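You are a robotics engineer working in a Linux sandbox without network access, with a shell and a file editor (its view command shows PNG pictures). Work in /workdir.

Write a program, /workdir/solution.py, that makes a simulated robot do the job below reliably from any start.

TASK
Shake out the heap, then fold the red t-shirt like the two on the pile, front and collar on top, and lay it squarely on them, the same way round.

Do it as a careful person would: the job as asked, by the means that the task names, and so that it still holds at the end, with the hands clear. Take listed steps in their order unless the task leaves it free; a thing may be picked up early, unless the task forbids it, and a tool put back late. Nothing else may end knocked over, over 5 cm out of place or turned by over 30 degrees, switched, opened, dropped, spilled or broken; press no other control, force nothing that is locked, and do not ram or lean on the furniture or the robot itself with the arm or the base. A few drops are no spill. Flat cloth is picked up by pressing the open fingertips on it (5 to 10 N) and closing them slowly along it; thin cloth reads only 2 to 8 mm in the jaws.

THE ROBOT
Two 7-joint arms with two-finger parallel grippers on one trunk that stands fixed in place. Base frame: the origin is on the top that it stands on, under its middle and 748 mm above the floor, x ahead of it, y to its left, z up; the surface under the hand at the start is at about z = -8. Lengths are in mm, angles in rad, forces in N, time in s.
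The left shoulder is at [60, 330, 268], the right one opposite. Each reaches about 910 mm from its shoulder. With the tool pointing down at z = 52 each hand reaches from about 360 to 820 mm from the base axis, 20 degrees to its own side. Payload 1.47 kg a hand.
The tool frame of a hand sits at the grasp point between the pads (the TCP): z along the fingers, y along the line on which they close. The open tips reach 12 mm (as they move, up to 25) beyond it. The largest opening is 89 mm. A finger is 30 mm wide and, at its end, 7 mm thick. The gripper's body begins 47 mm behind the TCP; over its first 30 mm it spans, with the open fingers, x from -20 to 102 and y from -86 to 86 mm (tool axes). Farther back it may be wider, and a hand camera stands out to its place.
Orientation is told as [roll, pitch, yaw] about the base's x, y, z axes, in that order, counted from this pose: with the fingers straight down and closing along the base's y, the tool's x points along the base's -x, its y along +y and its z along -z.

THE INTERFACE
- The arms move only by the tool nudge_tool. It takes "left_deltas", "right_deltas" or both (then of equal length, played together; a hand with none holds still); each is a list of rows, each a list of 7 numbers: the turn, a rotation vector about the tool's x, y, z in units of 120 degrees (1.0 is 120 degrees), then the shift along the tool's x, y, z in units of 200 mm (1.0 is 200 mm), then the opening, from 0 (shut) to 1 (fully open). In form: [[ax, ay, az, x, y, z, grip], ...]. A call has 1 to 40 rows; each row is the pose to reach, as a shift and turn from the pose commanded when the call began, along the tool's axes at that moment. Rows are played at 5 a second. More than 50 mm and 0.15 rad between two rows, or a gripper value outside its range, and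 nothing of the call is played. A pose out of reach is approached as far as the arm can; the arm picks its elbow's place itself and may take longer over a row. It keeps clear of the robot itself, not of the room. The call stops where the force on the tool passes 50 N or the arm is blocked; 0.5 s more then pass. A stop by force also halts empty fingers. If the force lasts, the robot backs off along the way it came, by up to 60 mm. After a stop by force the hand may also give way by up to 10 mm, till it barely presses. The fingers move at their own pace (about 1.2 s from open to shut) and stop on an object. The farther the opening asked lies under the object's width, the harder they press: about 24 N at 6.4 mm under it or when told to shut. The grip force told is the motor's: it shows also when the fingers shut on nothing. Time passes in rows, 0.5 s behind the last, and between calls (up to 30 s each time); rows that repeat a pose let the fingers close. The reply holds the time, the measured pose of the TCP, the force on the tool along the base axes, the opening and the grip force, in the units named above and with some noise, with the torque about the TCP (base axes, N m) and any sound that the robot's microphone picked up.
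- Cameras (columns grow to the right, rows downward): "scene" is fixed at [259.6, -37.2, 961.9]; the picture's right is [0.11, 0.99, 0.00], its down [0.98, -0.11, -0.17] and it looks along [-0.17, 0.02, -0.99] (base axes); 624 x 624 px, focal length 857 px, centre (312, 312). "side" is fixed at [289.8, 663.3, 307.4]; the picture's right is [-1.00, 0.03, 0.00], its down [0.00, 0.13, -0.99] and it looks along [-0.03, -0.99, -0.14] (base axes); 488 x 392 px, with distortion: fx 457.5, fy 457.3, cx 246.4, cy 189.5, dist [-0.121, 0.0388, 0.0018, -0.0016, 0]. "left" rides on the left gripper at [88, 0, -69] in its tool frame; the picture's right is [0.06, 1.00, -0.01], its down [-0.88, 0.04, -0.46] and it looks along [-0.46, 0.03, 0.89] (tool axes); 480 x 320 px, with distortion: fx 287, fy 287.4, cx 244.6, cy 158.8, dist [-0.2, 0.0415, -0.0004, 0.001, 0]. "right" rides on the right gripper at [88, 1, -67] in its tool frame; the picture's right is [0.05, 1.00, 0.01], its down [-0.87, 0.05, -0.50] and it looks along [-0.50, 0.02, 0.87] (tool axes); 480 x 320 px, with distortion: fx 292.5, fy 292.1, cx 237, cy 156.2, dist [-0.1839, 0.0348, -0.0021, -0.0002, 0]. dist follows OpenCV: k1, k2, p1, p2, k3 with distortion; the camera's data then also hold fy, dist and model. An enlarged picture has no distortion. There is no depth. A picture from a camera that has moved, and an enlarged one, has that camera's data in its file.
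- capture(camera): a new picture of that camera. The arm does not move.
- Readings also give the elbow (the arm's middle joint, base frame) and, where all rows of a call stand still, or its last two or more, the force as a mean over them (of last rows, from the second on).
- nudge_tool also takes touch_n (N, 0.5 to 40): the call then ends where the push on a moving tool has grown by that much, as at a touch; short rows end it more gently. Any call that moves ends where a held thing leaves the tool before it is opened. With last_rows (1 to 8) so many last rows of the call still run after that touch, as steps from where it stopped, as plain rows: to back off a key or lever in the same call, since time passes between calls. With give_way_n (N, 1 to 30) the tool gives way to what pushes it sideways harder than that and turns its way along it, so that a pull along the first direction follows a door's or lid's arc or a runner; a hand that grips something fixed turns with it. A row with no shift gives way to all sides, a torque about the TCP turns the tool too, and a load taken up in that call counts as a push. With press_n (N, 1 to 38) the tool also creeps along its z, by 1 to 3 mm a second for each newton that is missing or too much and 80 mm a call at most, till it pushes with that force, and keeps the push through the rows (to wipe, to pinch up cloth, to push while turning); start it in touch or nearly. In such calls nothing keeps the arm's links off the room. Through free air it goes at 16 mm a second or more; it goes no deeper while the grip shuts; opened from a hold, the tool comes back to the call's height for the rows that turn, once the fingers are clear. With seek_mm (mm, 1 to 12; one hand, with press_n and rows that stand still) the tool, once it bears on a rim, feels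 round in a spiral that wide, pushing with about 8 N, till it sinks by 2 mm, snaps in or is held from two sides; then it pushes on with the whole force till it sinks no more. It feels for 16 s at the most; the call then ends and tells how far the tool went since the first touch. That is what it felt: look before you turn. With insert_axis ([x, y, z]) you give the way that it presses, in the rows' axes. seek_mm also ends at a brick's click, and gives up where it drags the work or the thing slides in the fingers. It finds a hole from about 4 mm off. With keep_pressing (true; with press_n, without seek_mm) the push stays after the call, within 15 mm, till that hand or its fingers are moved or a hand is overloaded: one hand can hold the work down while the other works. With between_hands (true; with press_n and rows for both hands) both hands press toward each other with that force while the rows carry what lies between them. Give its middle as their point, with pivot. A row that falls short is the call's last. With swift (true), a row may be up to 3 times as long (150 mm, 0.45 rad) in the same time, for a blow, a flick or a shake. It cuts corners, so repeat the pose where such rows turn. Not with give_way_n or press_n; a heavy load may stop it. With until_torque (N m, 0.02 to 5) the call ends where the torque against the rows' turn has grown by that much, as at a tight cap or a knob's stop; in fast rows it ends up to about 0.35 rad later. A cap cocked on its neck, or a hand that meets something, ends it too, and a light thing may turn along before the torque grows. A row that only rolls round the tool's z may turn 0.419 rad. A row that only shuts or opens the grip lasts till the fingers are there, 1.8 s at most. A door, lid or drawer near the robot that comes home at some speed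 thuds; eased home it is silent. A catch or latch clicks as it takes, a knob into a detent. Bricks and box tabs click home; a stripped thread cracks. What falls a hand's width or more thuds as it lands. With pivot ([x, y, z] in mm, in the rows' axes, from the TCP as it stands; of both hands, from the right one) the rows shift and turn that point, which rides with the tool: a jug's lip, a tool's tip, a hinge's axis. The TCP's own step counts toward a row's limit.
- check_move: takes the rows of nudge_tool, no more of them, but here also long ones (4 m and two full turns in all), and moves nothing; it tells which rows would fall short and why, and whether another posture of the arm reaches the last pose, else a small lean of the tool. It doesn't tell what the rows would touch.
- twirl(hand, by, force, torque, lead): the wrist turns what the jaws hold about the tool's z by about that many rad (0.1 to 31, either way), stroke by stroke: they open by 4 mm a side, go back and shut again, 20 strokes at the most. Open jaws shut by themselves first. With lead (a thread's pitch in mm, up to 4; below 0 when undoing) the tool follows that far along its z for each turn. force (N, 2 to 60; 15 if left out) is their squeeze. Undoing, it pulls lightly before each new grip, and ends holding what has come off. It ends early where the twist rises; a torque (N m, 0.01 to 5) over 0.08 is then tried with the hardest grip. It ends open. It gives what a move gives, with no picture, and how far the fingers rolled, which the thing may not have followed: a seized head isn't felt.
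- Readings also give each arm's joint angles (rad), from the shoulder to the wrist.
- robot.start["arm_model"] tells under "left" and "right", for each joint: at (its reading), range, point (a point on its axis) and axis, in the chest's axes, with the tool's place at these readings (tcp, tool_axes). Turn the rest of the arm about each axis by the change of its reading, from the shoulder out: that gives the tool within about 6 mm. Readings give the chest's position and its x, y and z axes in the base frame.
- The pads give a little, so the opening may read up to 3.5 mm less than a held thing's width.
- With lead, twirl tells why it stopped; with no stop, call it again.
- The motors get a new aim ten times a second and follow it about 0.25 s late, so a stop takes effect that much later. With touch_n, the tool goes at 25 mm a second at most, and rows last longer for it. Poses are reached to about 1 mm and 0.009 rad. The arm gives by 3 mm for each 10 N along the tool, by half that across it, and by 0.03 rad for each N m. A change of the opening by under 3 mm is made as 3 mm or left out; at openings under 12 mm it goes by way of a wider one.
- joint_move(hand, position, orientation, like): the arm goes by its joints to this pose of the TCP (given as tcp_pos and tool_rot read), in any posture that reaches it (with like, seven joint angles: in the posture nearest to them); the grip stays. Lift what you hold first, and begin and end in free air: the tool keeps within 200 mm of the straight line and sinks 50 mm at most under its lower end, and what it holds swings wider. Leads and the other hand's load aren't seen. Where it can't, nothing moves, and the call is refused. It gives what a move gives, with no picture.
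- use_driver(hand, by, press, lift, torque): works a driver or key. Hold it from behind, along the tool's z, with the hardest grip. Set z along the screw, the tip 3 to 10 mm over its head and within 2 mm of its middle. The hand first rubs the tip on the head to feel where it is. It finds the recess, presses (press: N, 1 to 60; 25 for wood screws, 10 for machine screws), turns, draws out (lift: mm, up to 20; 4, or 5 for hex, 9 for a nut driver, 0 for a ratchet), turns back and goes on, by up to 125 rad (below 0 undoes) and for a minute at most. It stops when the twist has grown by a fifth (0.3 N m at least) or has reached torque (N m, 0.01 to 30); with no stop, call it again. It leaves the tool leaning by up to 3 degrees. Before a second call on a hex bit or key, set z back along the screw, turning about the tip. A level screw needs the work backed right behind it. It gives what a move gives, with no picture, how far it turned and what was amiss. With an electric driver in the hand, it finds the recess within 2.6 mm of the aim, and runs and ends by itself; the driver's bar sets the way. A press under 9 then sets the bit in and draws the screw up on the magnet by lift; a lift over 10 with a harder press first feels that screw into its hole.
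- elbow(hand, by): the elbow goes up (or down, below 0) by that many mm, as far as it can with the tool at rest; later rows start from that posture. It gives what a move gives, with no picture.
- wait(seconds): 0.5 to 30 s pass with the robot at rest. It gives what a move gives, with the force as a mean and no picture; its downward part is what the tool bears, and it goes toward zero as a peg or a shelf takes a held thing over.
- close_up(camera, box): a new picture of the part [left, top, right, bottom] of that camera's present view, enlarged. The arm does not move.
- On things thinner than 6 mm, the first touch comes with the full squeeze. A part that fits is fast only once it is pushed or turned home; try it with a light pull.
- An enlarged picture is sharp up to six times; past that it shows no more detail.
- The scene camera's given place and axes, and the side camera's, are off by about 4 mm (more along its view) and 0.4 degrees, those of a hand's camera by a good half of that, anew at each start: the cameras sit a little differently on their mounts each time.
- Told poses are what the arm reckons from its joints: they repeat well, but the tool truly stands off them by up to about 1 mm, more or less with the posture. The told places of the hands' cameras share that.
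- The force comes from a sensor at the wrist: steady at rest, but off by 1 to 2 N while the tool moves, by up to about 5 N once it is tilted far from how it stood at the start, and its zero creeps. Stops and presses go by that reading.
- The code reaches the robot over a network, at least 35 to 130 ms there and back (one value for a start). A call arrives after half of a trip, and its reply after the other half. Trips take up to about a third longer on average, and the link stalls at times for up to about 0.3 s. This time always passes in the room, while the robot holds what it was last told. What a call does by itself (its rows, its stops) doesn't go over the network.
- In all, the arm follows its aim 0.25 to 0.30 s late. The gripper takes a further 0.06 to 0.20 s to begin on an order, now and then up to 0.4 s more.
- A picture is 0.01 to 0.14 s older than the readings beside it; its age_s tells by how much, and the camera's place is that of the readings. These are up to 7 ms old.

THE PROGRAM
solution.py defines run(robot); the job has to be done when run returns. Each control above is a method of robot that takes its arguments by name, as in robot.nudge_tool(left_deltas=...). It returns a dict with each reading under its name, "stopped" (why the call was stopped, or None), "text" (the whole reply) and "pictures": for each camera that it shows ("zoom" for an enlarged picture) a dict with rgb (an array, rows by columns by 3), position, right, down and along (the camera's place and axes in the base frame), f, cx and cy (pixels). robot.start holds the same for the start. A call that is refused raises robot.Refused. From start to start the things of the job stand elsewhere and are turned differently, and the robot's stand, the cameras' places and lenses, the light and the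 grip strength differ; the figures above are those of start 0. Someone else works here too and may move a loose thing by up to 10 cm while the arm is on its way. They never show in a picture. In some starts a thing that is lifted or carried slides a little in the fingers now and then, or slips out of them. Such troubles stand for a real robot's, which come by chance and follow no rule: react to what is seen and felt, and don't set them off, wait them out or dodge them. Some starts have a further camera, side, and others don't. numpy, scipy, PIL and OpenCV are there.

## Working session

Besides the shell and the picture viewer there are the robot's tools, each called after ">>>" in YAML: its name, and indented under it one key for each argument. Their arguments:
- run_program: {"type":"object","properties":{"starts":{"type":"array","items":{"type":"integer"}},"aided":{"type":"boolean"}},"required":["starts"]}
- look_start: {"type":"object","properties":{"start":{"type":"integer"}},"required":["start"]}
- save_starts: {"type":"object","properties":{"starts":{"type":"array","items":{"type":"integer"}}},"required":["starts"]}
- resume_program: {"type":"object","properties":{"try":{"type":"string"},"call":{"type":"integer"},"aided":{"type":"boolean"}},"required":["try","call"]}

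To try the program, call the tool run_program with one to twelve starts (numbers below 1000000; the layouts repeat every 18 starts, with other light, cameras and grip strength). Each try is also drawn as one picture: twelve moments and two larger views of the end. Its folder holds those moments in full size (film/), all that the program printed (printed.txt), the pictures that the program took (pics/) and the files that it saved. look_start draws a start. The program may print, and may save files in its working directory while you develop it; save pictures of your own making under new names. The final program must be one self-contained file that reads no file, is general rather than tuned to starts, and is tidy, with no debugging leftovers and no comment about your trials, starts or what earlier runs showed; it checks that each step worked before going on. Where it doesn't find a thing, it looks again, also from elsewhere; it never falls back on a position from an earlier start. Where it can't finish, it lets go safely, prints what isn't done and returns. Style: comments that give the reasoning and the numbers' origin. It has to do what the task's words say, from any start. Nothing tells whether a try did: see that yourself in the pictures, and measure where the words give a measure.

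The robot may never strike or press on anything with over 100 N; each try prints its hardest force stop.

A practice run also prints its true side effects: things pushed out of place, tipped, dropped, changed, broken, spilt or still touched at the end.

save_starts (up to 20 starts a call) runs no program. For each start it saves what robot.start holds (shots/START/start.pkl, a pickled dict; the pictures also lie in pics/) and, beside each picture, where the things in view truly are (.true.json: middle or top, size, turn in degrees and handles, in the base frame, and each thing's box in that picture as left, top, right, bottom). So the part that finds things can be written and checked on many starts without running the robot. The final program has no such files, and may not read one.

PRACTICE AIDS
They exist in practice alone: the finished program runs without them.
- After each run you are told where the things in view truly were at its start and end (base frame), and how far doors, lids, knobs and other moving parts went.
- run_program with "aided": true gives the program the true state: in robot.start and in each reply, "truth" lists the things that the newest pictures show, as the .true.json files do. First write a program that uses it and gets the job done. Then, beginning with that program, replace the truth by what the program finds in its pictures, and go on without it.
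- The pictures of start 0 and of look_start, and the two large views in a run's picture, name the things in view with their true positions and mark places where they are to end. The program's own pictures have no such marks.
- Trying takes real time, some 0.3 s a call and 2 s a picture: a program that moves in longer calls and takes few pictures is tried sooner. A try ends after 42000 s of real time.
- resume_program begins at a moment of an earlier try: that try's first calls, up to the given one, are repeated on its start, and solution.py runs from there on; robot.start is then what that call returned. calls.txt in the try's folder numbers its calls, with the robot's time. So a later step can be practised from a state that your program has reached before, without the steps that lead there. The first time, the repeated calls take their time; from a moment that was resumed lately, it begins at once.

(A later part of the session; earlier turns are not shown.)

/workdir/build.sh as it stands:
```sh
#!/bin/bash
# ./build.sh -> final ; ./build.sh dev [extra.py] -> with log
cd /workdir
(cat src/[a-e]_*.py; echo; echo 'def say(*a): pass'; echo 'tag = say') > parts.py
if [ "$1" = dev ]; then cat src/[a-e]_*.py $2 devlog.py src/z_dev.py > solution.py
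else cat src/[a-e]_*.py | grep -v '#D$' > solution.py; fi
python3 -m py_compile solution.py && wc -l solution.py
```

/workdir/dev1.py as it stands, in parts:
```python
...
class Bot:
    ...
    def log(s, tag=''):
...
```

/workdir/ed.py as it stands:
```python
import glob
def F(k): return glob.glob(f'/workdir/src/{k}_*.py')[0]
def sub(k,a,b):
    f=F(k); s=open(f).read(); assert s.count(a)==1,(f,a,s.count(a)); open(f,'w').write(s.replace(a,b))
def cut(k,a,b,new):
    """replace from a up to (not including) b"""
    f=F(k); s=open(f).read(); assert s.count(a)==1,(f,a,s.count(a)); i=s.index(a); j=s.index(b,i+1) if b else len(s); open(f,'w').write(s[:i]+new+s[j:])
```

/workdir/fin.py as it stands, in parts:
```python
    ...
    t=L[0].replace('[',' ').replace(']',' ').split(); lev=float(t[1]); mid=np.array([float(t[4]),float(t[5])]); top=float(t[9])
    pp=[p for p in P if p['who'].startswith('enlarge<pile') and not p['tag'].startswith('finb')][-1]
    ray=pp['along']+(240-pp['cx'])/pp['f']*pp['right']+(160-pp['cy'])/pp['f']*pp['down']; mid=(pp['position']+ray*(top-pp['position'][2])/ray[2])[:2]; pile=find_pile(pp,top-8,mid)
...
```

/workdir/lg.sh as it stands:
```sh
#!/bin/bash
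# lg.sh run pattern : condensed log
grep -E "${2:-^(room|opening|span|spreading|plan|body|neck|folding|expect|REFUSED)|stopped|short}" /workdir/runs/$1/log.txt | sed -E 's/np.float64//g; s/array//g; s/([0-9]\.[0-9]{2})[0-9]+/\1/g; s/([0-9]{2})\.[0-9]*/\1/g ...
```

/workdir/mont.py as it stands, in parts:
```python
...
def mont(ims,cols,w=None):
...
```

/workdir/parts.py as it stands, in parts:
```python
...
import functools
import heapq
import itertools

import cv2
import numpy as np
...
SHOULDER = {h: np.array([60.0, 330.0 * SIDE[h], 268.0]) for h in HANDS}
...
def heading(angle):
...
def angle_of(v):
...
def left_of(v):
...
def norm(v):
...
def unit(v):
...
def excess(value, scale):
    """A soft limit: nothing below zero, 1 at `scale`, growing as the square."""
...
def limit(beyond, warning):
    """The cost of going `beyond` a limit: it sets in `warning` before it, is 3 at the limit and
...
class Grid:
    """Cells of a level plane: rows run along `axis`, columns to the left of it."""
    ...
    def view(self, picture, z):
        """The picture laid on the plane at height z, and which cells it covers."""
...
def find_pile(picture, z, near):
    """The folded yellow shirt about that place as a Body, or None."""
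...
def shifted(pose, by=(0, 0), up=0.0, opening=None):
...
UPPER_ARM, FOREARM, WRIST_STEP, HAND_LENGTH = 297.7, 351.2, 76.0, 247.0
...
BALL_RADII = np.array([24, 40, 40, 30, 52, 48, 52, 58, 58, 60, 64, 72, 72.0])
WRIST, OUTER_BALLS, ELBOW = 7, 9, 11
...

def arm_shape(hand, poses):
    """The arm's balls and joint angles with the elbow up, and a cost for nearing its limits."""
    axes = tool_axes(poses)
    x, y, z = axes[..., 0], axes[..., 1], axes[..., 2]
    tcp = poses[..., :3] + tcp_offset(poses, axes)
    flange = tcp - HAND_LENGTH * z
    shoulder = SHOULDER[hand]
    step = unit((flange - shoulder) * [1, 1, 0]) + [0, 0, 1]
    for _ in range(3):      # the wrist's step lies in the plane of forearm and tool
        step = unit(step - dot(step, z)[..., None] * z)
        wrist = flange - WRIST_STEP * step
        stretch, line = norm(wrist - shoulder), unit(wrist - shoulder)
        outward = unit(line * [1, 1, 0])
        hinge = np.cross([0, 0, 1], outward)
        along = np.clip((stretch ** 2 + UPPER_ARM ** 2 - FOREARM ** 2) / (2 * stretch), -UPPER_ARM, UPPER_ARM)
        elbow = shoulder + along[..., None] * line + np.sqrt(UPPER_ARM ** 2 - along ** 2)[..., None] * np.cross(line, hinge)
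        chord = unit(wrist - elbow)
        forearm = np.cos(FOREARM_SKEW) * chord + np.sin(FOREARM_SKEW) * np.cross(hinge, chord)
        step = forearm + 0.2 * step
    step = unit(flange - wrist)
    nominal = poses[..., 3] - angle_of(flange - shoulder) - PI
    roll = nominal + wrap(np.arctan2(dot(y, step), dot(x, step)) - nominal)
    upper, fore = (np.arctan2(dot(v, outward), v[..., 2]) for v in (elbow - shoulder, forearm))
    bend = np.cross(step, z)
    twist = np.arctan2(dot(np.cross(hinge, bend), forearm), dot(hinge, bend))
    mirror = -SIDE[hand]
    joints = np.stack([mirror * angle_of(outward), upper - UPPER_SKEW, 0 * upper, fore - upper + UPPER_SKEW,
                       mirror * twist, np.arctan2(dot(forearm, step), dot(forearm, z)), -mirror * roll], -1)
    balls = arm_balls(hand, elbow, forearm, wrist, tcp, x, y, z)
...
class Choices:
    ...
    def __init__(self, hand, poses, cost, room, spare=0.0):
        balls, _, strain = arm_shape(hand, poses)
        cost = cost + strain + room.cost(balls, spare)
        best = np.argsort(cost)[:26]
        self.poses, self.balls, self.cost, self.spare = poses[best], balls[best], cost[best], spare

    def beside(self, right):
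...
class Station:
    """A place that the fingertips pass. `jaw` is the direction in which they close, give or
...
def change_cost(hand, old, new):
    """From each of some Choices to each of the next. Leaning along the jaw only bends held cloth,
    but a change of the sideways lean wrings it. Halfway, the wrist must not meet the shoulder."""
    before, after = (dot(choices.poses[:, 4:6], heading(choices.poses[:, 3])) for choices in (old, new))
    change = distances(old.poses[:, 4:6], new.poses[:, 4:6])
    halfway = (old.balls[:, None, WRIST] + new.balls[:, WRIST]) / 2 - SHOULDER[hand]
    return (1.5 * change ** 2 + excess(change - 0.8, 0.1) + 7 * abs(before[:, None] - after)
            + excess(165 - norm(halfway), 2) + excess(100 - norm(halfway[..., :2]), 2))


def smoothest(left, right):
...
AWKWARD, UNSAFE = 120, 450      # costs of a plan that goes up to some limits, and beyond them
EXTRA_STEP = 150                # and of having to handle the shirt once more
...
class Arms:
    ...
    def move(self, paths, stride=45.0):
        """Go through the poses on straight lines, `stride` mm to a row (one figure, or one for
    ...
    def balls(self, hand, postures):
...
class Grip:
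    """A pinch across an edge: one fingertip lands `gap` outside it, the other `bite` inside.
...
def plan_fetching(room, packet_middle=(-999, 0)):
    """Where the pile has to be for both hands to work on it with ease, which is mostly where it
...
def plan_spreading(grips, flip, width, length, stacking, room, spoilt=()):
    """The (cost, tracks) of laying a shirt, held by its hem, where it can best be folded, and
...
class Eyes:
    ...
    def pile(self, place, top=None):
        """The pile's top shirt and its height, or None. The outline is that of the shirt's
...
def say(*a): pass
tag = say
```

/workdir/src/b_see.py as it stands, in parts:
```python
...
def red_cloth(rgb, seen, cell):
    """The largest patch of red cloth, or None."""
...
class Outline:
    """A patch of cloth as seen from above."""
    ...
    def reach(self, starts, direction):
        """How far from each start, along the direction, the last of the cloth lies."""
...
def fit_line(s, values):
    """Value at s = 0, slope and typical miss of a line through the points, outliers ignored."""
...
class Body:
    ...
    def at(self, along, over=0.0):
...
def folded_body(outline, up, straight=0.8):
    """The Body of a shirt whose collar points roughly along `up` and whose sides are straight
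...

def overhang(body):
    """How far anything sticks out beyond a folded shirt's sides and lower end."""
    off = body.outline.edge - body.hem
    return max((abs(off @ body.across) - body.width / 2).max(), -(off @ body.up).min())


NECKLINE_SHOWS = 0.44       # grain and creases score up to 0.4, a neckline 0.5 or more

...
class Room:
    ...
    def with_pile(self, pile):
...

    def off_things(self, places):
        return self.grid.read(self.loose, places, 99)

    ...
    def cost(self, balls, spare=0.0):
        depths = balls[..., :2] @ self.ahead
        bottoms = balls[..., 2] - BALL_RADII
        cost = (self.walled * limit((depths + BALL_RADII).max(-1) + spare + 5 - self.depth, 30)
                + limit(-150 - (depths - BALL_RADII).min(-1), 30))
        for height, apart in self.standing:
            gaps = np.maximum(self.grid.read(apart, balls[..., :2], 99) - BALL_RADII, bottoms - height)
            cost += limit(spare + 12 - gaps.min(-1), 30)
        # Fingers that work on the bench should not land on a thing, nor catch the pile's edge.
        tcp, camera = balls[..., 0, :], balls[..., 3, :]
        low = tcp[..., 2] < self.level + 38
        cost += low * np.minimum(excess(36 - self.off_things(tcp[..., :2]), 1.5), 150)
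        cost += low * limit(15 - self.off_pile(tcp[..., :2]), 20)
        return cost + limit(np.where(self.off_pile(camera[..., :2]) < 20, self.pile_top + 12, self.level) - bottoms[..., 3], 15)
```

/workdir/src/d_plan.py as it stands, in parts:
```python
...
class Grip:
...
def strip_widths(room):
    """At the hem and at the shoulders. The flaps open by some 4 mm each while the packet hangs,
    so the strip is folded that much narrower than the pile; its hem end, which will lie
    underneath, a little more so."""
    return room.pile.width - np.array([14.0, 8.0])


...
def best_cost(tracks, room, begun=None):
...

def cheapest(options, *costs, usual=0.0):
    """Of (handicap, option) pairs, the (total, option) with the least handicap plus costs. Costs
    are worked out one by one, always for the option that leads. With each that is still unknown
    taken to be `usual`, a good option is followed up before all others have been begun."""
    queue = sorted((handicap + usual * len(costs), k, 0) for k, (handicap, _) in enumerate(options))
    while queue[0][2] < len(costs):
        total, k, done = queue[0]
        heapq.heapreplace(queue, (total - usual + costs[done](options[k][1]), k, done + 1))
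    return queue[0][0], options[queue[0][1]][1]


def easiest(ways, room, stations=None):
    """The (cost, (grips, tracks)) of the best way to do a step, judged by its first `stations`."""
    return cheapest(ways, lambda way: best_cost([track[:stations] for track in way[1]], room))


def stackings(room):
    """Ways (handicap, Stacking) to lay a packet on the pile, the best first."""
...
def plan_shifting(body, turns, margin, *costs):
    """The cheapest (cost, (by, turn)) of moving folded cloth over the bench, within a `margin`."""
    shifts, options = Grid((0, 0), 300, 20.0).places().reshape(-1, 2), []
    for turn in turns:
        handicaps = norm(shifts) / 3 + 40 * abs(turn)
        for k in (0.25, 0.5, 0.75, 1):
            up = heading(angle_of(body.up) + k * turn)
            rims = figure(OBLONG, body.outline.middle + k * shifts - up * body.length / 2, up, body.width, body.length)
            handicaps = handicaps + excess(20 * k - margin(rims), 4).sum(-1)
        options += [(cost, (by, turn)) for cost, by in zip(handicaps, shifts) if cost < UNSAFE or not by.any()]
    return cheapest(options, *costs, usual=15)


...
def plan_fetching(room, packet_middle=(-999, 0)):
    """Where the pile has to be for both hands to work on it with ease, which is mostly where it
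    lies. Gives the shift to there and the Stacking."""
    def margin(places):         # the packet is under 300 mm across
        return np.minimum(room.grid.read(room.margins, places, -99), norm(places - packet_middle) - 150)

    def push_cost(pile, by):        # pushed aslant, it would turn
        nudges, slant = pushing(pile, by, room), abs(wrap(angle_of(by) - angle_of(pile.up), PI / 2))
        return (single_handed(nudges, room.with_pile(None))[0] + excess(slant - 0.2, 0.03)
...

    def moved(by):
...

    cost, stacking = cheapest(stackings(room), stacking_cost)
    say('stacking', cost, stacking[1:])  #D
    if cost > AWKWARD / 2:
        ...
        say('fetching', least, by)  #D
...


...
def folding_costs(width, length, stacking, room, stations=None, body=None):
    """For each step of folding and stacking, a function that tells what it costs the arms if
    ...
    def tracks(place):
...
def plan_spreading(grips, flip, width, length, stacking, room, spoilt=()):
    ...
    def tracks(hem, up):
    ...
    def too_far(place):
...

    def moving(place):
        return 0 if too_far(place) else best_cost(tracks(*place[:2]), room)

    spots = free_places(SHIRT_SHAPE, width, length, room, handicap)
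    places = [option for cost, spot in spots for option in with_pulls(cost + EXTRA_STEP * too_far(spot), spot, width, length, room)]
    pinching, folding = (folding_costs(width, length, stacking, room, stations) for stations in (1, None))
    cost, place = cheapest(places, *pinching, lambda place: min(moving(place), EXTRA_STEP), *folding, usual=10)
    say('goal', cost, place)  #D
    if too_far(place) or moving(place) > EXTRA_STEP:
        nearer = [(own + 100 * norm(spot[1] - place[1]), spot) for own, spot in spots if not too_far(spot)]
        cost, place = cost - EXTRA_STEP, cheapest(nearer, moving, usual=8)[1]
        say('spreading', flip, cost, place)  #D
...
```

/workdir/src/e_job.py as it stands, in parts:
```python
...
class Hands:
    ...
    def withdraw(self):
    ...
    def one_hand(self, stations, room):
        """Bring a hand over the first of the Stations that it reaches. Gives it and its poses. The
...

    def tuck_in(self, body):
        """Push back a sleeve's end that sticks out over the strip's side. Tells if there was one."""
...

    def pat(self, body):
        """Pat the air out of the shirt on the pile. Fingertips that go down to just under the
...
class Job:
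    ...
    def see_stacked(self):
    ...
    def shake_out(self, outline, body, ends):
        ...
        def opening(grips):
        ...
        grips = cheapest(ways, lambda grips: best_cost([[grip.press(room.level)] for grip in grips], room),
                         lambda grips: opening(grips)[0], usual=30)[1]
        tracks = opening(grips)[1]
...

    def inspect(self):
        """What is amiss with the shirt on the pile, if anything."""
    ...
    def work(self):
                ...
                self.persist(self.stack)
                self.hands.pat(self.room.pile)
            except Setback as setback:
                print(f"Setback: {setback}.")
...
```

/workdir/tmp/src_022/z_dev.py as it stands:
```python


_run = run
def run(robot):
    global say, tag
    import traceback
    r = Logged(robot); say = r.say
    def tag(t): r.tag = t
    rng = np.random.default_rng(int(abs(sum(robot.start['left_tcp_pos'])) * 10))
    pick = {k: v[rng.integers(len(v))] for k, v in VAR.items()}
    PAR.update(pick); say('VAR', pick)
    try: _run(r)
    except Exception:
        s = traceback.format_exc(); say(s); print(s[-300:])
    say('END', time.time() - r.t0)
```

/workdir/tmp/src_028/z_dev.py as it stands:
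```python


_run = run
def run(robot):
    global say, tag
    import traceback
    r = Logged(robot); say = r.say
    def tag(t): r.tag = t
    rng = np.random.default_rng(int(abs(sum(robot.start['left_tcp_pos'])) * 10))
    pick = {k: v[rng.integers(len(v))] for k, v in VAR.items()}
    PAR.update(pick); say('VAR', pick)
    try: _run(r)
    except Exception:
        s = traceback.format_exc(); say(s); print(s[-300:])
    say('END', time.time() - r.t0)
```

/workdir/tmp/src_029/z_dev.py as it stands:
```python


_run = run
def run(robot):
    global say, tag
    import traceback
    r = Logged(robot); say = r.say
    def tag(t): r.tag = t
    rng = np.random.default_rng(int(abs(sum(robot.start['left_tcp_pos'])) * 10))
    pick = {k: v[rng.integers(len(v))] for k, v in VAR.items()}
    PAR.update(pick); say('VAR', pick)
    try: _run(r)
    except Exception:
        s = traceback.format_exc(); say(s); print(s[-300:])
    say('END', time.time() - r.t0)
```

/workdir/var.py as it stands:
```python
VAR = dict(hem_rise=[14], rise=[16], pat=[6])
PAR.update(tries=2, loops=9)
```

```bash
cd /workdir && grep -n 'blocked' runs/030_start495/log.txt | cut -c1-20; L=$(grep -n 'blocked' runs/030_start495/log.txt | head -1 | cut -d: -f1); sed -n "$((L-7)),$((L+1))p" runs/030_start495/log.txt | sed -E 's/ +/ /g' | cut -c1-330; ./lg.sh 030_start495 '^(room|goal|spreading|body|folding|expect|carry|packet|fetching|from|stacking)' 70
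```

```text
697:[9522s t=1090.8]
drift [0. 0.]
[9320s t=1077.5] pinch<stack<persist<work | l [519 37 49] F[0.9, -0.4, 0.9] w45.2 el[273 217 443] j7 -2.2 | r [406 -23 48] F[-0.1, 0.4, 0.0] w44.4 el[ 148 -261 544] j7 2.6
[9331s t=1078.7] pinch<stack<persist<work | l [519 37 33] F[0.6, -0.1, 0.5] w45.2 el[276 215 437] j7 -2.2 | r [406 -23 35] F[0.1, 0.5, -0.1] w44.4 el[ 161 -255 538] j7 2.5
[9373s t=1081.5] pinch<stack<persist<work | l [512 54 30] F[2.3, -1.1, 8.0] w8.0 el[271 224 449] j7 -2.2 | r [401 -3 30] F[0.9, 0.4, 6.5] w7.2 el[ 166 -245 533] j7 2.6
[9422s t=1084.7] follow<stack<persist<work | l [460 165 292] F[-0.2, -0.4, 0.2] w7.2 el[121 313 559] j7 -2.5 | r [351 86 291] F[0.6, 1.1, -1.0] w6.4 el[ 26 -334 564] j7 2.6
[9486s t=1088.7] follow<travel<stack<persist<work | l [296 138 294] F[1.3, -0.7, -0.1] w7.2 el[-67 332 537] j7 -1.3 | r [313 8 296] F[-0.1, 0.8, -1.1] w6.4 el[ 35 -336 565] j7 2.0
[9502s t=1089.5] follow<travel<stack<persist<work | l [296 138 294] F[1.3, -0.6, 0.0] w7.2 el[-67 332 537] j7 -1.3
[9522s t=1090.8] follow<travel<stack<persist<work stopped in row 2 (left hand): the arm was blocked (upper arm on something outside); the commanded po | l [276 127 293] F[0.9, -0.3, 0.4] w7.2 el[-112 332 511] j7 -1.1 | r [311 6 297] F[-0.2, 0.9, -1.2] w6.4 el[ 42 -332 565] j7 1.9
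[9535s t=1091.8] let_go<work | l [297 137 296] F[0.4, -0.3, 0.1] w7.2 el[-68 334 537] j7 -1.2 | r [314 9 296] F[-0.4, 0.6, -0.7] w6.4 el[ 32 -337 564] j7 2.0
room -2.32 624 pile [ 175 -130] 100 178 220 29
stacking 40 61,-61,0,0,20
body None False False
body [288,137],[ 0.93,-0.36],318,269,6.44,45,[274,272,268,266,266,267,
goal 356 [241,201],[ 0.77,-0.64],0
spreading False 206 [211,281],[ 0.77,-0.64]
body [211,283],[ 0.79,-0.61],321,440,3.85,11,[358,387,401,410,421,439,
folding cost 182 55
expect 321 441 got [212 283] [ 0.79 -0.62] 321 440 3.46 67
expect 246 441 got [197 271] [ 0.81 -0.59] 249 439 2.90 90
expect 170 441 got [172 241] [ 0.82 -0.58] 165 438 4.49 5.74
stacking 40 61,-61,0,0,20
expect 170 221 got [350 118] [ 0.78 -0.62] 169 218 4.11 10
carry 42
body None False False
body None False False
body None False False
body None False False
body None False False
body [252,248],[ 0.83,-0.55],306,297,4.54,14,[295,296,302,298,296,297,
goal 233 [401,367],[ 0.17,-0.98],0
body [396,361],[ 0.18,-0.98],314,440,3.83,9.0,[365,388,398,412,427,432
goal 301 [ 488,-227],[-0.17,0.98],0
body [ 479,-221],[-0.16,0.99],307,437,7.34,15,[367,380,393,405,415,432
folding cost 170 0
expect 321 441 got [ 480 -221] [-0.18 0.98] 309 437 5.87 89
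expect 246 441 got [ 512 -218] [-0.18 0.98] 248 440 6.36 61
expect 170 441 got [ 475 -225] [-0.22 0.98] 168 440 6.13 11
stacking 39 59,-59,0,0,20
expect 166 217 got [417 -6.81] [-0.14 0.99] 171 217 3.79 6.57
carry 2490
packet slide 85 [20 0.] 0.30
expect 166 217 got [464 2.75] [-0.42 0.91] 171 217 4.26 4.38
carry 67
```

```bash
cd /workdir && cat st.py | head -30; python3 st.py '030_start495,030_start488' 170 8 '' x
```

```text
# st.py RUNGLOB [width] : one row per run, ortho views of every shirt look
import sys,pickle,glob,cv2,numpy as np
from geo import *; from mont import mont
w=int(sys.argv[2]) if len(sys.argv)>2 else 220; cols=int(sys.argv[3]) if len(sys.argv)>3 else 7
skip=(sys.argv[4] if len(sys.argv)>4 else '').split(',')
ims=[]
for d in sorted(sum((glob.glob(f'runs/{g}') for g in sys.argv[1].split(',')),[])):
    P=[p for p in pickle.load(open(d+'/pics.pkl','rb')) if p['who'].startswith('enlarge<shirt')][1:]
    P=[p for i,p in enumerate(P) if not (i and p['tag'].startswith('side') and P[i-1]['tag'].startswith('spread')) and p['tag'].split('_')[0] not in skip]
    for p in P:
        ray=p['along']+(240-p['cx'])/p['f']*p['right']+(160-p['cy'])/p['f']*p['down']; z=35 if 'final' in p['tag'] else 0
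        c=p['position']+ray*(z-p['position'][2])/ray[2]; h=170 if p['tag'][:3] in('pac','fin') else 290
        im=np.ascontiguousarray(ortho(p,z,c[0]-h,c[0]+h,c[1]-h,c[1]+h,2*h/w)[:w,:w,::-1]); cv2.putText(im,f"{d.split('start')[1]} {p['tag'].split('_')[0]} {c[0]:.0f},{c[1]:.0f}",(3,12),0,.4,(255,255,255),1); ims.append(im)
    if len(sys.argv)<6: ims+=[np.zeros((w,w,3),np.uint8)]*(-len(ims)%cols)
cv2.imwrite('tmp/a.png',mont(ims,cols))
```

View /workdir/tmp/a.png

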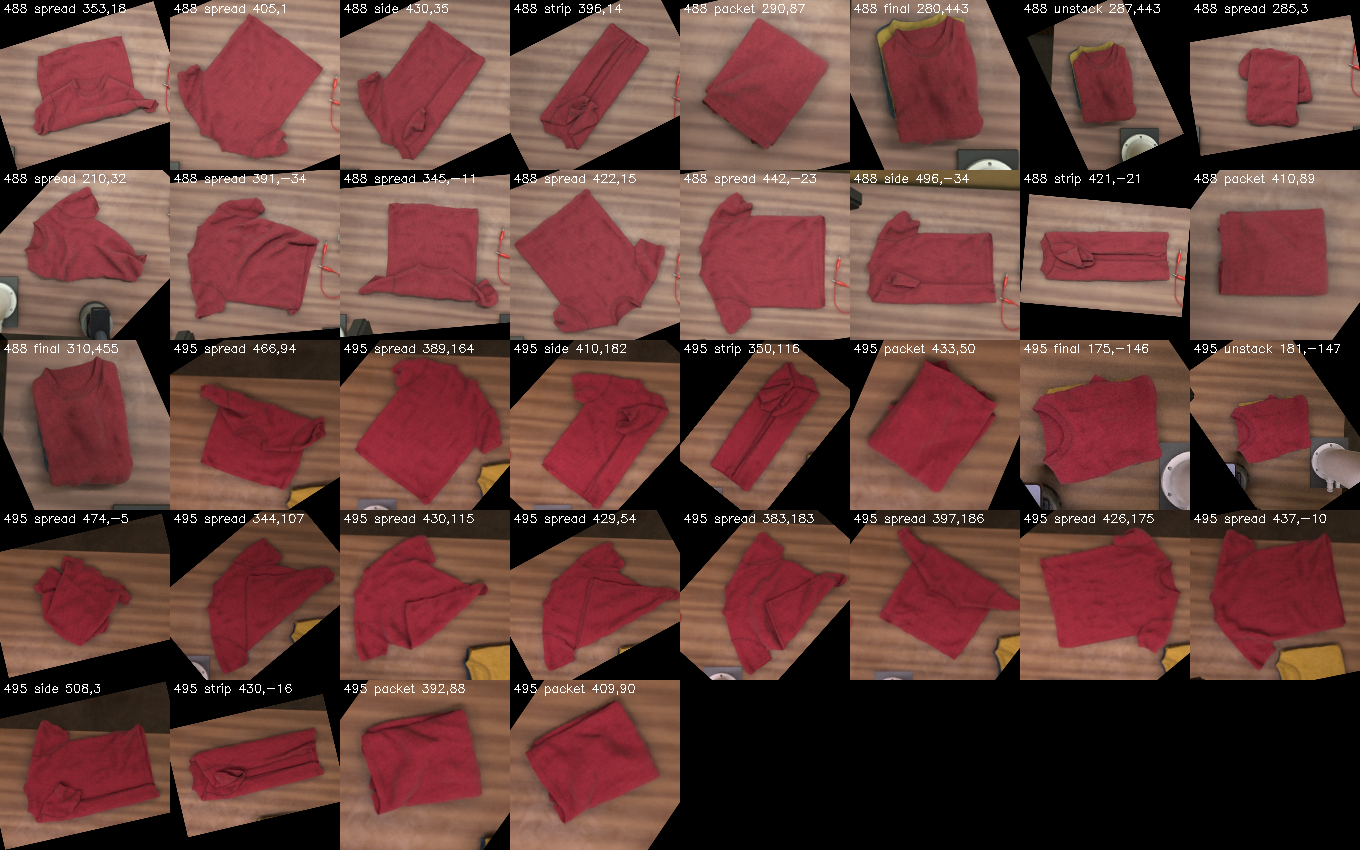

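```bash
cd /workdir && cat > hv.py <<'E'
# hv.py RUNGLOBS w cols: half-down views, collar up, with the pile's outline
import sys,pickle,glob,cv2,numpy as np
from parts import *; from mont import mont
w=int(sys.argv[2]); ims=[]
for d in sorted(sum((glob.glob(f'runs/{g}') for g in sys.argv[1].split(',')),[])):
    P=pickle.load(open(d+'/pics.pkl','rb')); t=[l for l in open(d+'/log.txt') if l.startswith('room')][0].replace('[',' ').replace(']',' ').split(); top=float(t[9])
    for p in P:
        if p['who'].startswith('enlarge<pile'): pp=p
        if p['tag'].startswith('half'):
            ray=pp['along']+(240-pp['cx'])/pp['f']*pp['right']+(160-pp['cy'])/pp['f']*pp['down']; mid=(pp['position']+ray*(top-pp['position'][2])/ray[2])[:2]; pile=find_pile(pp,top-8,mid)
            g=Grid(pile.outline.middle+30*pile.up,150,300/(w-1),-pile.up); im=g.view(p,top+14)[0]; im=np.ascontiguousarray(np.clip(im*1.3,0,255).astype(np.uint8)[:,:,::-1])
            cv2.polylines(im,[(((pile.outline.edge-g.origin)@g.axes.T/g.cell)[:,::-1]).round().astype(np.int32)],True,(0,255,0),1)
            cv2.putText(im,d.split('start')[1]+' '+p['tag'],(3,14),0,.5,(255,255,255),1); ims.append(im)
cv2.imwrite('tmp/a.png',mont(ims,int(sys.argv[3])))
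E
python3 hv.py 030_start488,030_start486,030_start487 260 4; ./lg.sh 030_start488 '^plan' 250 | sed -n '6p;$p'; ./lg.sh 030_start486 '^plan' 250 | tail -1; grep -h '^edges' runs/02[369]_*/printed.txt runs/030*/printed.txt | tr -d '[]' | awk '{printf "%d,%d,%d ", $2,$3,$7}'
```

```text
plan 35 {'left': [[403,83,-7.77,4.09,0.38,0.1,44],[234,504,39,4.89,-0.32,0.4,0.0]],'right': [[339,-14,-7.77,4.09,0.03,-0.39,44],[255,385,39,4.89,0.1,-0.59,0.0]]}
plan 33 {'left': [[472,3.05,-7.77,3.17,0.31,-0.24,44],[237,504,39,4.87,-0.32,0.4,0.0]],'right': [[361,-3.38,-7.77,3.17,-0.29,-0.26,43],[255,390,39,4.87,0.07,-0.44,0.0]]}
plan 48 {'left': [[361,26,-7.26,4.08,0.2,-0.15,43],[207,341,41,5.75,0.64,0.2,0.0]],'right': [[294,-70,-7.26,0.93,0.11,-0.27,44],[312,279,41,2.61,0.01,-0.58,0.0]]}
11,10,182 10,8,170 5,8,171 13,-4,167 6,7,169 -2,14,181 17,-14,172 17,5,173 12,1,164 6,-6,174 13,4,171 1,0,185 11,1,168 16,0,180 12,8,178 10,8,177 -2,15,167 -5,11,166 -2,19,170 7,1,166 8,1,176 12,12,179 -1,4,174 -2,15,157 8,0,170 4,-4,167 15,-3,177 23,-9,174 8,4,166 -16,41,171 16,21,171 19,7,171 6,16,175 0,7,152 14,-5,165 0,8,176 16,1,170 19,-9,176 
```

View /workdir/tmp/a.png

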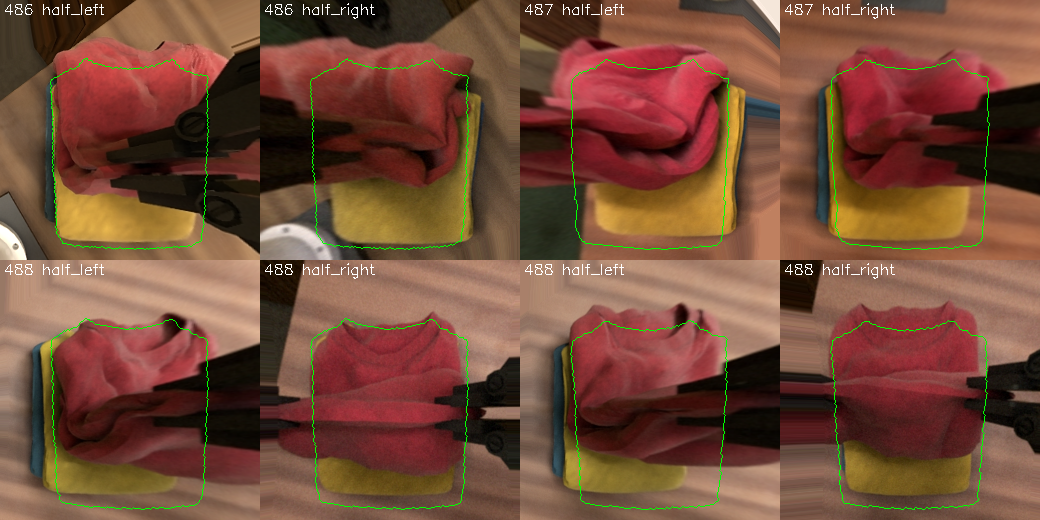

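```bash
cd /workdir && cp -r src tmp/src_030 && cat > tmp/e3.py <<'E'
from ed import *
sub('a','''import heapq
import itertools
''','''import itertools
import time
''')
sub('a','roll=6','roll=11')
cut('d','def cheapest(','def easiest(','''def cheapest(options, *costs, usual=0.0, seconds=4.0):
    """Of (handicap, option) pairs, the (total, option) with the least handicap plus costs. Costs
    are worked out one by one, always for the option that leads. With each that is still unknown
    taken to be `usual`, a good option is followed up before all others have been begun. After
    `seconds` of computing that guess soars, so the search ends even if all options are bad."""
    totals, done = np.array([handicap for handicap, _ in options], float), np.zeros(len(options), int)
    begun = time.thread_time()
    while True:
        guess = usual + ((time.thread_time() - begun) / seconds) ** 8
        k = (totals + guess * (len(costs) - done)).argmin()
        if done[k] == len(costs):
            return totals[k], options[k][1]
        totals[k] += costs[done[k]](options[k][1])
        done[k] += 1


''')
sub('d','''    return cheapest(options, *costs, usual=15)''','''    return cheapest(options, *costs, usual=15, seconds=20)''')
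sub('d','''        return 0 if too_far(place) else best_cost(tracks(*place[:2]), room)

''','''        return 0 if too_far(place) else best_cost(tracks(*place[:2]), room)

    def landed(cost, turn):         # it lands up to 4 degrees askew and 8 mm off
        return lambda place: min(cost((place[0] + 8 * room.ahead, heading(angle_of(place[1]) + turn), place[2])), UNSAFE) / 2

''')
sub('d','''    pinching, folding = (folding_costs(width, length, stacking, room, stations) for stations in (1, None))
    cost, place = cheapest(places, *pinching, lambda place: min(moving(place), EXTRA_STEP), *folding, usual=10)
''','''    pinching, (*folding, _) = (folding_costs(width, length, stacking, room, stations) for stations in (1, None))
    cost, place = cheapest(places, *pinching, lambda place: min(moving(place), EXTRA_STEP),
                           *(landed(step, turn) for step in folding for turn in (0.07, -0.07)), usual=8, seconds=50)
''')
sub('d','''cheapest(nearer, moving, usual=8)''','''cheapest(nearer, moving, usual=8, seconds=10)''')
sub('d','''room.pile.width - np.array([14.0, 8.0])''','''room.pile.width - np.array([10.0, 4.0])''')
sub('d','''The flaps open by some 4 mm each''','''The flaps open by some 2 mm each''')
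sub('e','''lambda grips: opening(grips)[0], usual=30)[1]''','''lambda grips: opening(grips)[0], usual=30, seconds=25)[1]''')
sub('d','''    cost, stacking = cheapest(stackings(room), stacking_cost)
''','''    cost, stacking = cheapest(stackings(room), stacking_cost, seconds=8)
''')
# between stations
sub('c','''def arm_shape(hand, poses):''','''def raised_elbow(shoulder, wrist):
    """Where the elbow is at its highest, and its hinge's axis."""
    stretch, line = norm(wrist - shoulder)[..., None], unit(wrist - shoulder)
    hinge = unit(np.cross([0, 0, 1], line))
    along = np.clip((stretch ** 2 + UPPER_ARM ** 2 - FOREARM ** 2) / (2 * stretch), -UPPER_ARM, UPPER_ARM)
    return shoulder + along * line + np.sqrt(UPPER_ARM ** 2 - along ** 2) * np.cross(line, hinge), hinge


def arm_shape(hand, poses):''')
cut('c','''        stretch, line = norm(wrist - shoulder), unit(wrist - shoulder)
        outward''','''        chord = unit(wrist - elbow)''','''        elbow, hinge = raised_elbow(shoulder, wrist)
''')
sub('c','''    step = unit(flange - wrist)
''','''    step, stretch, outward = unit(flange - wrist), norm(wrist - shoulder), np.cross(hinge, [0, 0, 1])
''')
sub('c','''        self.poses, self.balls, self.cost, self.spare = poses[best], balls[best], cost[best], spare
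''','''        self.poses, self.balls, self.cost = poses[best], balls[best], cost[best]
        self.room, self.spare = room, spare
''')
sub('c','''Halfway, the wrist must not meet the shoulder."""''','''Halfway, the wrist must not meet the shoulder, nor
    push the elbow into a wall."""''')
sub('c','''    halfway = (old.balls[:, None, WRIST] + new.balls[:, WRIST]) / 2 - SHOULDER[hand]
    return (1.5 * change ** 2 + excess(change - 0.8, 0.1) + 7 * abs(before[:, None] - after)
            + excess(165 - norm(halfway), 2) + excess(100 - norm(halfway[..., :2]), 2))
''','''    halfway = (old.balls[:, None, WRIST] + new.balls[:, WRIST]) / 2
    away, elbow = halfway - SHOULDER[hand], raised_elbow(SHOULDER[hand], halfway)[0]
    return (1.5 * change ** 2 + excess(change - 0.8, 0.1) + 7 * abs(before[:, None] - after) + excess(165 - norm(away), 2)
            + excess(100 - norm(away[..., :2]), 2) + excess(BALL_RADII[ELBOW] - new.room.off_back(elbow), 1))
''')
sub('b','''        depths = balls[..., :2] @ self.ahead
        bottoms = balls[..., 2] - BALL_RADII
        cost = (self.walled * limit((depths + BALL_RADII).max(-1) + spare + 5 - self.depth, 30)
                + limit(-150 - (depths - BALL_RADII).min(-1), 30))
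''','''        bottoms = balls[..., 2] - BALL_RADII
        cost = (self.walled * limit((balls[..., :2] @ self.ahead + BALL_RADII).max(-1) + spare + 5 - self.depth, 30)
                + limit((BALL_RADII - self.off_back(balls)).max(-1), 30))
''')
sub('b','''    def off_things(self, places):''','''    def off_back(self, points):
        """The distance from the nearest place where a wall can stand behind the robot."""
        return points[..., :2] @ self.ahead + 150

    def off_things(self, places):''')
cut('e','    def tuck_in(self, body):','    def pat(self','''    def tuck_in(self, body, stacked=False):
        """Push back a sleeve's end that sticks out over a folded side. Tells if there was one."""
        room = self.room
        along, side, tip, edge = protrusion(body)
        if tip < max(edge, strip_widths(room)[0] / 2 - 8) + 9:
            return False
        if stacked:     # just over the rounded edge of the yellow shirt
            z, path = room.pile_top - 6, ((tip + 18, 0), (edge + 2, 0), (edge + 25, 0))
        else:           # the fingers rise over the strip's own edge, which is some 10 mm thick
            z, path = room.level, ((tip + 18, 3), (edge + 12, 5), (edge, 13), (edge - 25, 17))
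        hand, poses = self.one_hand([Station(body.at(along, side * off), z + up, angle_of(body.across), pressing=True)
                                     for off, up in path], room.with_pile(None) if stacked else room)
        say('tuck', along, side, tip, edge, len(poses))  #D
        if len(poses) == len(path):
            self.arms.move({hand: [shifted(poses[0], up=20), *poses, shifted(poses[-1], up=60)]}, [40, *[15] * len(path), 40])
        if poses:
            self.withdraw()
        return len(poses) == len(path)

''')
cut('b','def overhang(body):','NECKLINE_SHOWS','''def protrusion(body):
    """The place along a folded shirt, and the side, at which something sticks out the most; and
    how far from the axis its tip and the side's own line are there."""
    along, found = np.arange(10.0, body.length - 10, 2), []
    for side in (1, -1):
        tips = body.outline.reach(body.at(along), side * body.across)
        level, slope, _ = fit_line(along, tips)
        k = (tips - slope * along).argmax()
        found.append((along[k], side, tips[k], level + slope * along[k]))
    return max(found, key=lambda item: item[2] - item[3])


def overhang(body):
    """How far anything sticks out beyond a folded shirt's sides and lower end."""
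    _, _, tip, edge = protrusion(body)
    return max(tip - edge, ((body.hem - body.outline.edge) @ body.up).max())


''')
sub('e','''                self.hands.pat(self.room.pile)
''','''                self.neaten()
''')
sub('e','''    def inspect(self):''','''    def neaten(self):
        self.hands.pat(self.room.pile)
        tag('fintuck')  #D
        for _ in range(3):
            if not self.hands.tuck_in(self.see_stacked(), stacked=True):
                break

    def inspect(self):''')
E
PYTHONPATH=. python3 tmp/e3.py && ./build.sh dev var.py && cat > t35.py <<'E'
# protrusion of strips / finals
import sys,pickle,glob; from parts import *
for d in sorted(glob.glob('runs/02[369]_*')+glob.glob('runs/03*')):
    try: P=pickle.load(open(d+'/pics.pkl','rb')); t=[l for l in open(d+'/log.txt') if l.startswith('room')][0].replace('[',' ').replace(']',' ').split()
    except Exception: continue
    lev,top,a=float(t[1]),float(t[9]),float(t[6]); out=[]
    E=[l.replace('[',' ').replace(']',' ').split() for l in open(d+'/log.txt') if l.startswith('expect')]
    for p in P:
        if p['tag'].startswith('unstack'): break
        if p['who'].startswith('enlarge<shirt') and p['tag'][:5] in('strip','final','fintu'):
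            s=p['tag'][:5]=='strip'; z=lev+7 if s else top+10
            ray=p['along']+(240-p['cx'])/p['f']*p['right']+(160-p['cy'])/p['f']*p['down']; c=(p['position']+ray*(z-p['position'][2])/ray[2])[:2]
            g=Grid(c,300); o=Outline(g,red_cloth(*g.view(p,z),1.)); b=folded_body(o,unit(np.array([float(E[1][6]),float(E[1][7])])) if s else heading(np.radians(a)))
            q=protrusion(b); out.append(f"{'s' if s else 'F'}{q[2]-q[3]:.0f}@{q[0]:.0f}"+('' if s else f'/{overhang(b):.0f}'))
    if out: print(d[-3:],*out,end='; ')
E
OMP_NUM_THREADS=1 timeout 500 python3 t35.py
```

```text
2236 solution.py
360 s2@106 F10@146/10; 361 s2@138 F7@16/7; 362 s4@408 F5@18/6; 366 s4@146 F4@30/4; 368 s4@204 F7@138/8; 369 s3@392 F7@10/12; 371 s2@248; 376 s2@100 F6@148/6; 388 s23@314 F18@112/18; 391 s2@98 F4@176/5; 399 s4@386 F5@134/5; 400 s2@394 F4@160/4; 401 s3@366 F5@142/5; 403 s3@234 F3@28/3; 406 s8@348 F12@148/12; 407 s3@402 F6@82/6; 408 s3@88 F5@120/5; 410 s5@388 F3@14/3; 411 s2@156 F2@40/3; 413 s2@200 F5@154/5; 402 s3@116 F5@118/5; 404 s3@12 F6@144/7; 405 s2@386 F6@148/6; 412 s4@236 F4@144/4; 425 s5@10 s4@10 s5@284 F4@134/4; 442 s15@316 s5@406 s3@384; 445 s2@182 F3@148/3; 460 s7@326; 463 s3@182 F8@116/8; 478 s4@156; 481 s5@160 F6@148/6; 486 s3@284 F5@166/5; 487 s3@288 F4@128/4; 488 s2@160 F5@126/5; 492 s2@368 F7@140/7; 495 s3@234 F19@98/19; 496 s3@382; 497 s6@406 F9@136/9; 499 s5@374 F3@18/3; 515 s2@100 F6@158/6; 517 s4@382 F3@156/3; 532 s5@346 F3@170/3; 
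```

```bash
cd /workdir && sed -i 's/- 8) + 9:/- 8) + 10:/' src/e_job.py && ./build.sh dev var.py && OMP_NUM_THREADS=1 timeout 575 python3 t4.py 496 514 442 495 497 492 499 488 486 487 404 400
```

```text
2236 solution.py
404/8 by [0. 0.] stack 10 (0, 0, 40) 3s | open 18 [287. 140.] 0 9s | spread 127 (lay 20 fold [ 5. 45.  7. 33.] crowd 0) [190.  13.] 50 pull 0 34s
400/4 by [0. 0.] stack 17 (0, 0, 40) 8s | open 8 [ 492. -112.] -170 10s | spread 163 (lay 9 fold [ 9. 41. 22. 22.] crowd 0) [ 615. -218.] 170 pull 0 32s
442/10 by [160.  20.] stack 22 (0, 0, 40) 48s | open 48 [ 453. -180.] 180 55s | spread 542 (lay 29 fold [  12. 2980.   26.   32.] crowd 27) [495. -65.] -160 pull 30 130smultiprocessing.pool.RemoteTraceback: 
"""
Traceback (most recent call last):
  File "/workdir/t4.py", line 12, in f
    t=time.time(); r=room(n); by,st=plan_fetching(r); c=stacking_cost(st)
                     ~~~~^^^
  File "/workdir/t4.py", line 6, in room
    k=n%18; r=Room(); r.survey(O[n]['ov']); r.set_pile(find_pile(O[n]['pile'][-1],ZT[k]+27,PILES[k]) or find_pile(O[n]['pile'][0],ZT[k]+27,PILES[k]),ZT[k]+35); r.level=ZT[k]; return r
                               ~^^^
KeyError: 496
"""

The above exception was the direct cause of the following exception:

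Traceback (most recent call last):
  File "/workdir/t4.py", line 26, in <module>
    if __name__=='__main__': cv2.imwrite('tmp/a.png',mont(Pool(2).map(f,[int(a) for a in sys.argv[1:]],1),4))
                                                          ~~~~~~~~~~~^^^^^^^^^^^^^^^^^^^^^^^^^^^^^^^^^^^^
KeyError: 496
```

```bash
cd /workdir && sed -i 's/place\[2\])), UNSAFE) \/ 2/place[2])) \/ 2, UNSAFE)/' src/d_plan.py && grep -n 'UNSAFE)$' src/d_plan.py && ./build.sh dev var.py && OMP_NUM_THREADS=1 python3 collect.py && (OMP_NUM_THREADS=1 timeout 1500 python3 t4.py 496 514 442 495 497 492 499 488 486 487 532 460 > tmp/t4.out 2>&1 &) ; sleep 560; cat tmp/t4.out
```

```text
468:        return lambda place: min(cost((place[0] + 8 * room.ahead, heading(angle_of(place[1]) + turn), place[2])) / 2, UNSAFE)
2236 solution.py
163
514/10 by [160.  20.] stack 23 (0, 0, 40) 46s | open 44 [ 453. -180.] 180 53s | spread 751 (lay 63 fold [ 16.  50. 114.  45.] crowd 15) [400.  38.] -90 pull 80 139s
496/10 by [140.   0.] stack 23 (0, 0, 40) 49s | open 46 [ 442. -132.] -170 56s | spread 712 (lay 42 fold [ 28.  51. 109.  49.] crowd 7) [390.  38.] -90 pull 55 140s
495/9 by [0. 0.] stack 33 (0, 0, 20) 13s | open 19 [261. 212.] -30 15s | spread 190 (lay 10 fold [ 7. 14. 12. 40.] crowd 72) [402. 365.] -80 pull 0 58s
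442/10 by [160.  20.] stack 22 (0, 0, 40) 48s | open 48 [ 453. -180.] 180 55s | spread 678 (lay 39 fold [ 19.  49. 109.  47.] crowd 11) [390.  38.] -90 pull 55 136s
497/11 by [0. 0.] stack 24 (0, 0, 40) 11s | open 42 [ 519. -148.] -150 17s | spread 434 (lay 32 fold [33. 44. 11. 45.] crowd 12) [555. -25.] -110 pull 55 89s
492/6 by [0. 0.] stack 24 (0, 0, 30) 11s | open 38 [ 496. -249.] 130 18s | spread 280 (lay 65 fold [33. 68.  6. 41.] crowd 26) [547. -10.] -140 pull 0 88s
488/2 by [0. 0.] stack 20 (0, 0, 20) 10s | open 10 [493.  60.] 180 15s | spread 78 (lay 4 fold [13. 30.  8. 28.] crowd 0) [608.  -0.] 180 pull 0 27s
499/13 by [ 240. -100.] stack 16 (0, 0, 40) 43s | open 28 [493. 160.] 180 50s | spread 407 (lay 17 fold [11. 60. 15. 27.] crowd 0) [565. 208.] -170 pull 0 128s
487/1 by [0. 0.] stack 8 (0, 0, 40) 2s | open 14 [287.  30.] 0 8s | spread 64 (lay 14 fold [ 9. 14.  8. 16.] crowd 0) [142.  10.] 0 pull 0 13s
486/0 by [0. 0.] stack 40 (0, 0, 40) 13s | open 18 [477.  15.] -160 18s | spread 115 (lay 11 fold [ 9. 38.  5. 47.] crowd 0) [575.  68.] -170 pull 0 81s
```

```bash
cd /workdir && cat tmp/t4.out | tail -2; cat > t36.py <<'E'
from t4 import *
import parts
def g(n):
    r=room(n); st=plan_fetching(r)[1]; orig=parts.cheapest; out=[]
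    def spy(options,*costs,**kw):
        if len(costs)<8: return orig(options,*costs,**kw)
        T=np.zeros((len(costs),2)); log={}
        def w(i,c):
            def f(o):
                t=time.time(); v=c(o); T[i]+=(1,time.time()-t); log.setdefault(id(o),[o]).append(v); return v
            return f
        kw['seconds']=float(sys.argv[1]); res=orig(options,*[w(i,c) for i,c in enumerate(costs)],**kw)
        H={id(o):h for h,o in options}
        out.append(f'{n} n {T[:,0]} t {T[:,1]}')
        for k,v in sorted(log.items(),key=lambda kv:H[kv[0]]+sum(kv[1][1:])+25*(12-len(kv[1])))[:7]: out.append(f'  {H[k]+sum(v[1:]):.0f} h{H[k]:.0f} {v[0][0]} {np.degrees(angle_of(v[0][1])):.0f} p{v[0][2]} {np.array(v[1:])}')
        return res
    parts.cheapest=spy
    a,up={11:((519,-148),-150),6:((496,-249),130),13:((493,160),180),10:((453,-180),180),9:((261,212),-30)}[n%18]; up=heading(np.radians(up))
    plan_spreading([Grip(a+k*143*left_of(up),-up,24,8) for k in (1,-1)],False,320,436,st,r); return '\n'.join(out)
if __name__=='__main__': print('\n'.join(Pool(2).map(g,map(int,sys.argv[2:]),1)))
E
OMP_NUM_THREADS=1 timeout 575 python3 t36.py 200 497 499
```

```text
532/10 by [160.  20.] stack 22 (0, 0, 40) 48s | open 39 [ 463. -180.] 180 55s TWO | spread 483 (lay 36 fold [ 14. 103.  31.  81.] crowd 28) [295.  65.] -70 pull 80 139s
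460/10 by [160.  20.] stack 23 (0, 0, 40) 47s | open 34 [ 453. -190.] 180 53s TWO | spread 465 (lay 33 fold [ 14. 104.  29.  82.] crowd 0) [275.  45.] -70 pull 55 137s
497 n [1287.  419.  217.  169.   80.   25.   13.    7.    2.    1.    1.] t [63. 12.  6. 44. 15. 12.  5.  2.  1.  0.  0.]
  434 h237 [555. -25.] -110 p55 [25.  2.  3. 45. 32. 18. 18. 22. 22.  4.  5.]
  442 h86 [549. -71.] -150 p0 [113.   1.   1.  33.   5.  62.  61.  45.  35.]
  422 h239 [470. -22.] -90 p30 [ 3.  3.  6. 47. 28. 50.  4. 43.]
  436 h315 [567. -40.] -140 p55 [ 4.  1.  1. 34. 10. 30.  5. 35.]
  441 h274 [549. -71.] -150 p30 [28.  1.  1. 33.  5. 20. 39. 39.]
  417 h302 [547. -60.] -140 p30 [26.  1.  2. 34.  7. 27. 18.]
  401 h269 [587. -60.] -140 p80 [11.  1.  1. 34. 25. 60.]
499 n [1725. 1099.  459.  357.   91.   75.   70.   51.   24.    6.    3.] t [62. 29. 14. 64. 19. 13. 24. 15.  7.  2.  2.]
  350 h168 [558. 160.] 180 p30 [10.  0.  0. 27. 13.  6. 30. 38. 41.  8.  9.]
  354 h2 [535.  55.] 160 p0 [ 6.  5. 47. 25. 17. 10. 61. 48. 84. 49.]
  362 h90 [565. 105.] 160 p80 [ 5.  6. 65. 26. 23. 10.  9. 42. 56. 31.]
  340 h189 [575. 102.] 170 p55 [ 5.  5.  3. 29. 18.  9. 10. 34. 37.]
  395 h144 [545. 102.] 170 p30 [ 6.  2.  3. 27. 13.  9. 11. 42. 52. 22. 64.]
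  371 h131 [565. 132.] 170 p55 [ 7.  2.  3. 26. 16.  9. 46. 32. 44. 53.]
  350 h112 [535.  55.] 160 p30 [ 4.  6. 47. 26. 17. 10.  9. 47. 72.]
```

```bash
cd /workdir; OMP_NUM_THREADS=1 timeout 500 python3 fake2.py 2>&1 | tail -3
```

```text
edges [-18.  20.  21.  10.] size 200 224 turn -3.0 over 5 rough 7.7 True
The red shirt lies folded on the pile.
56.91810131072998
```

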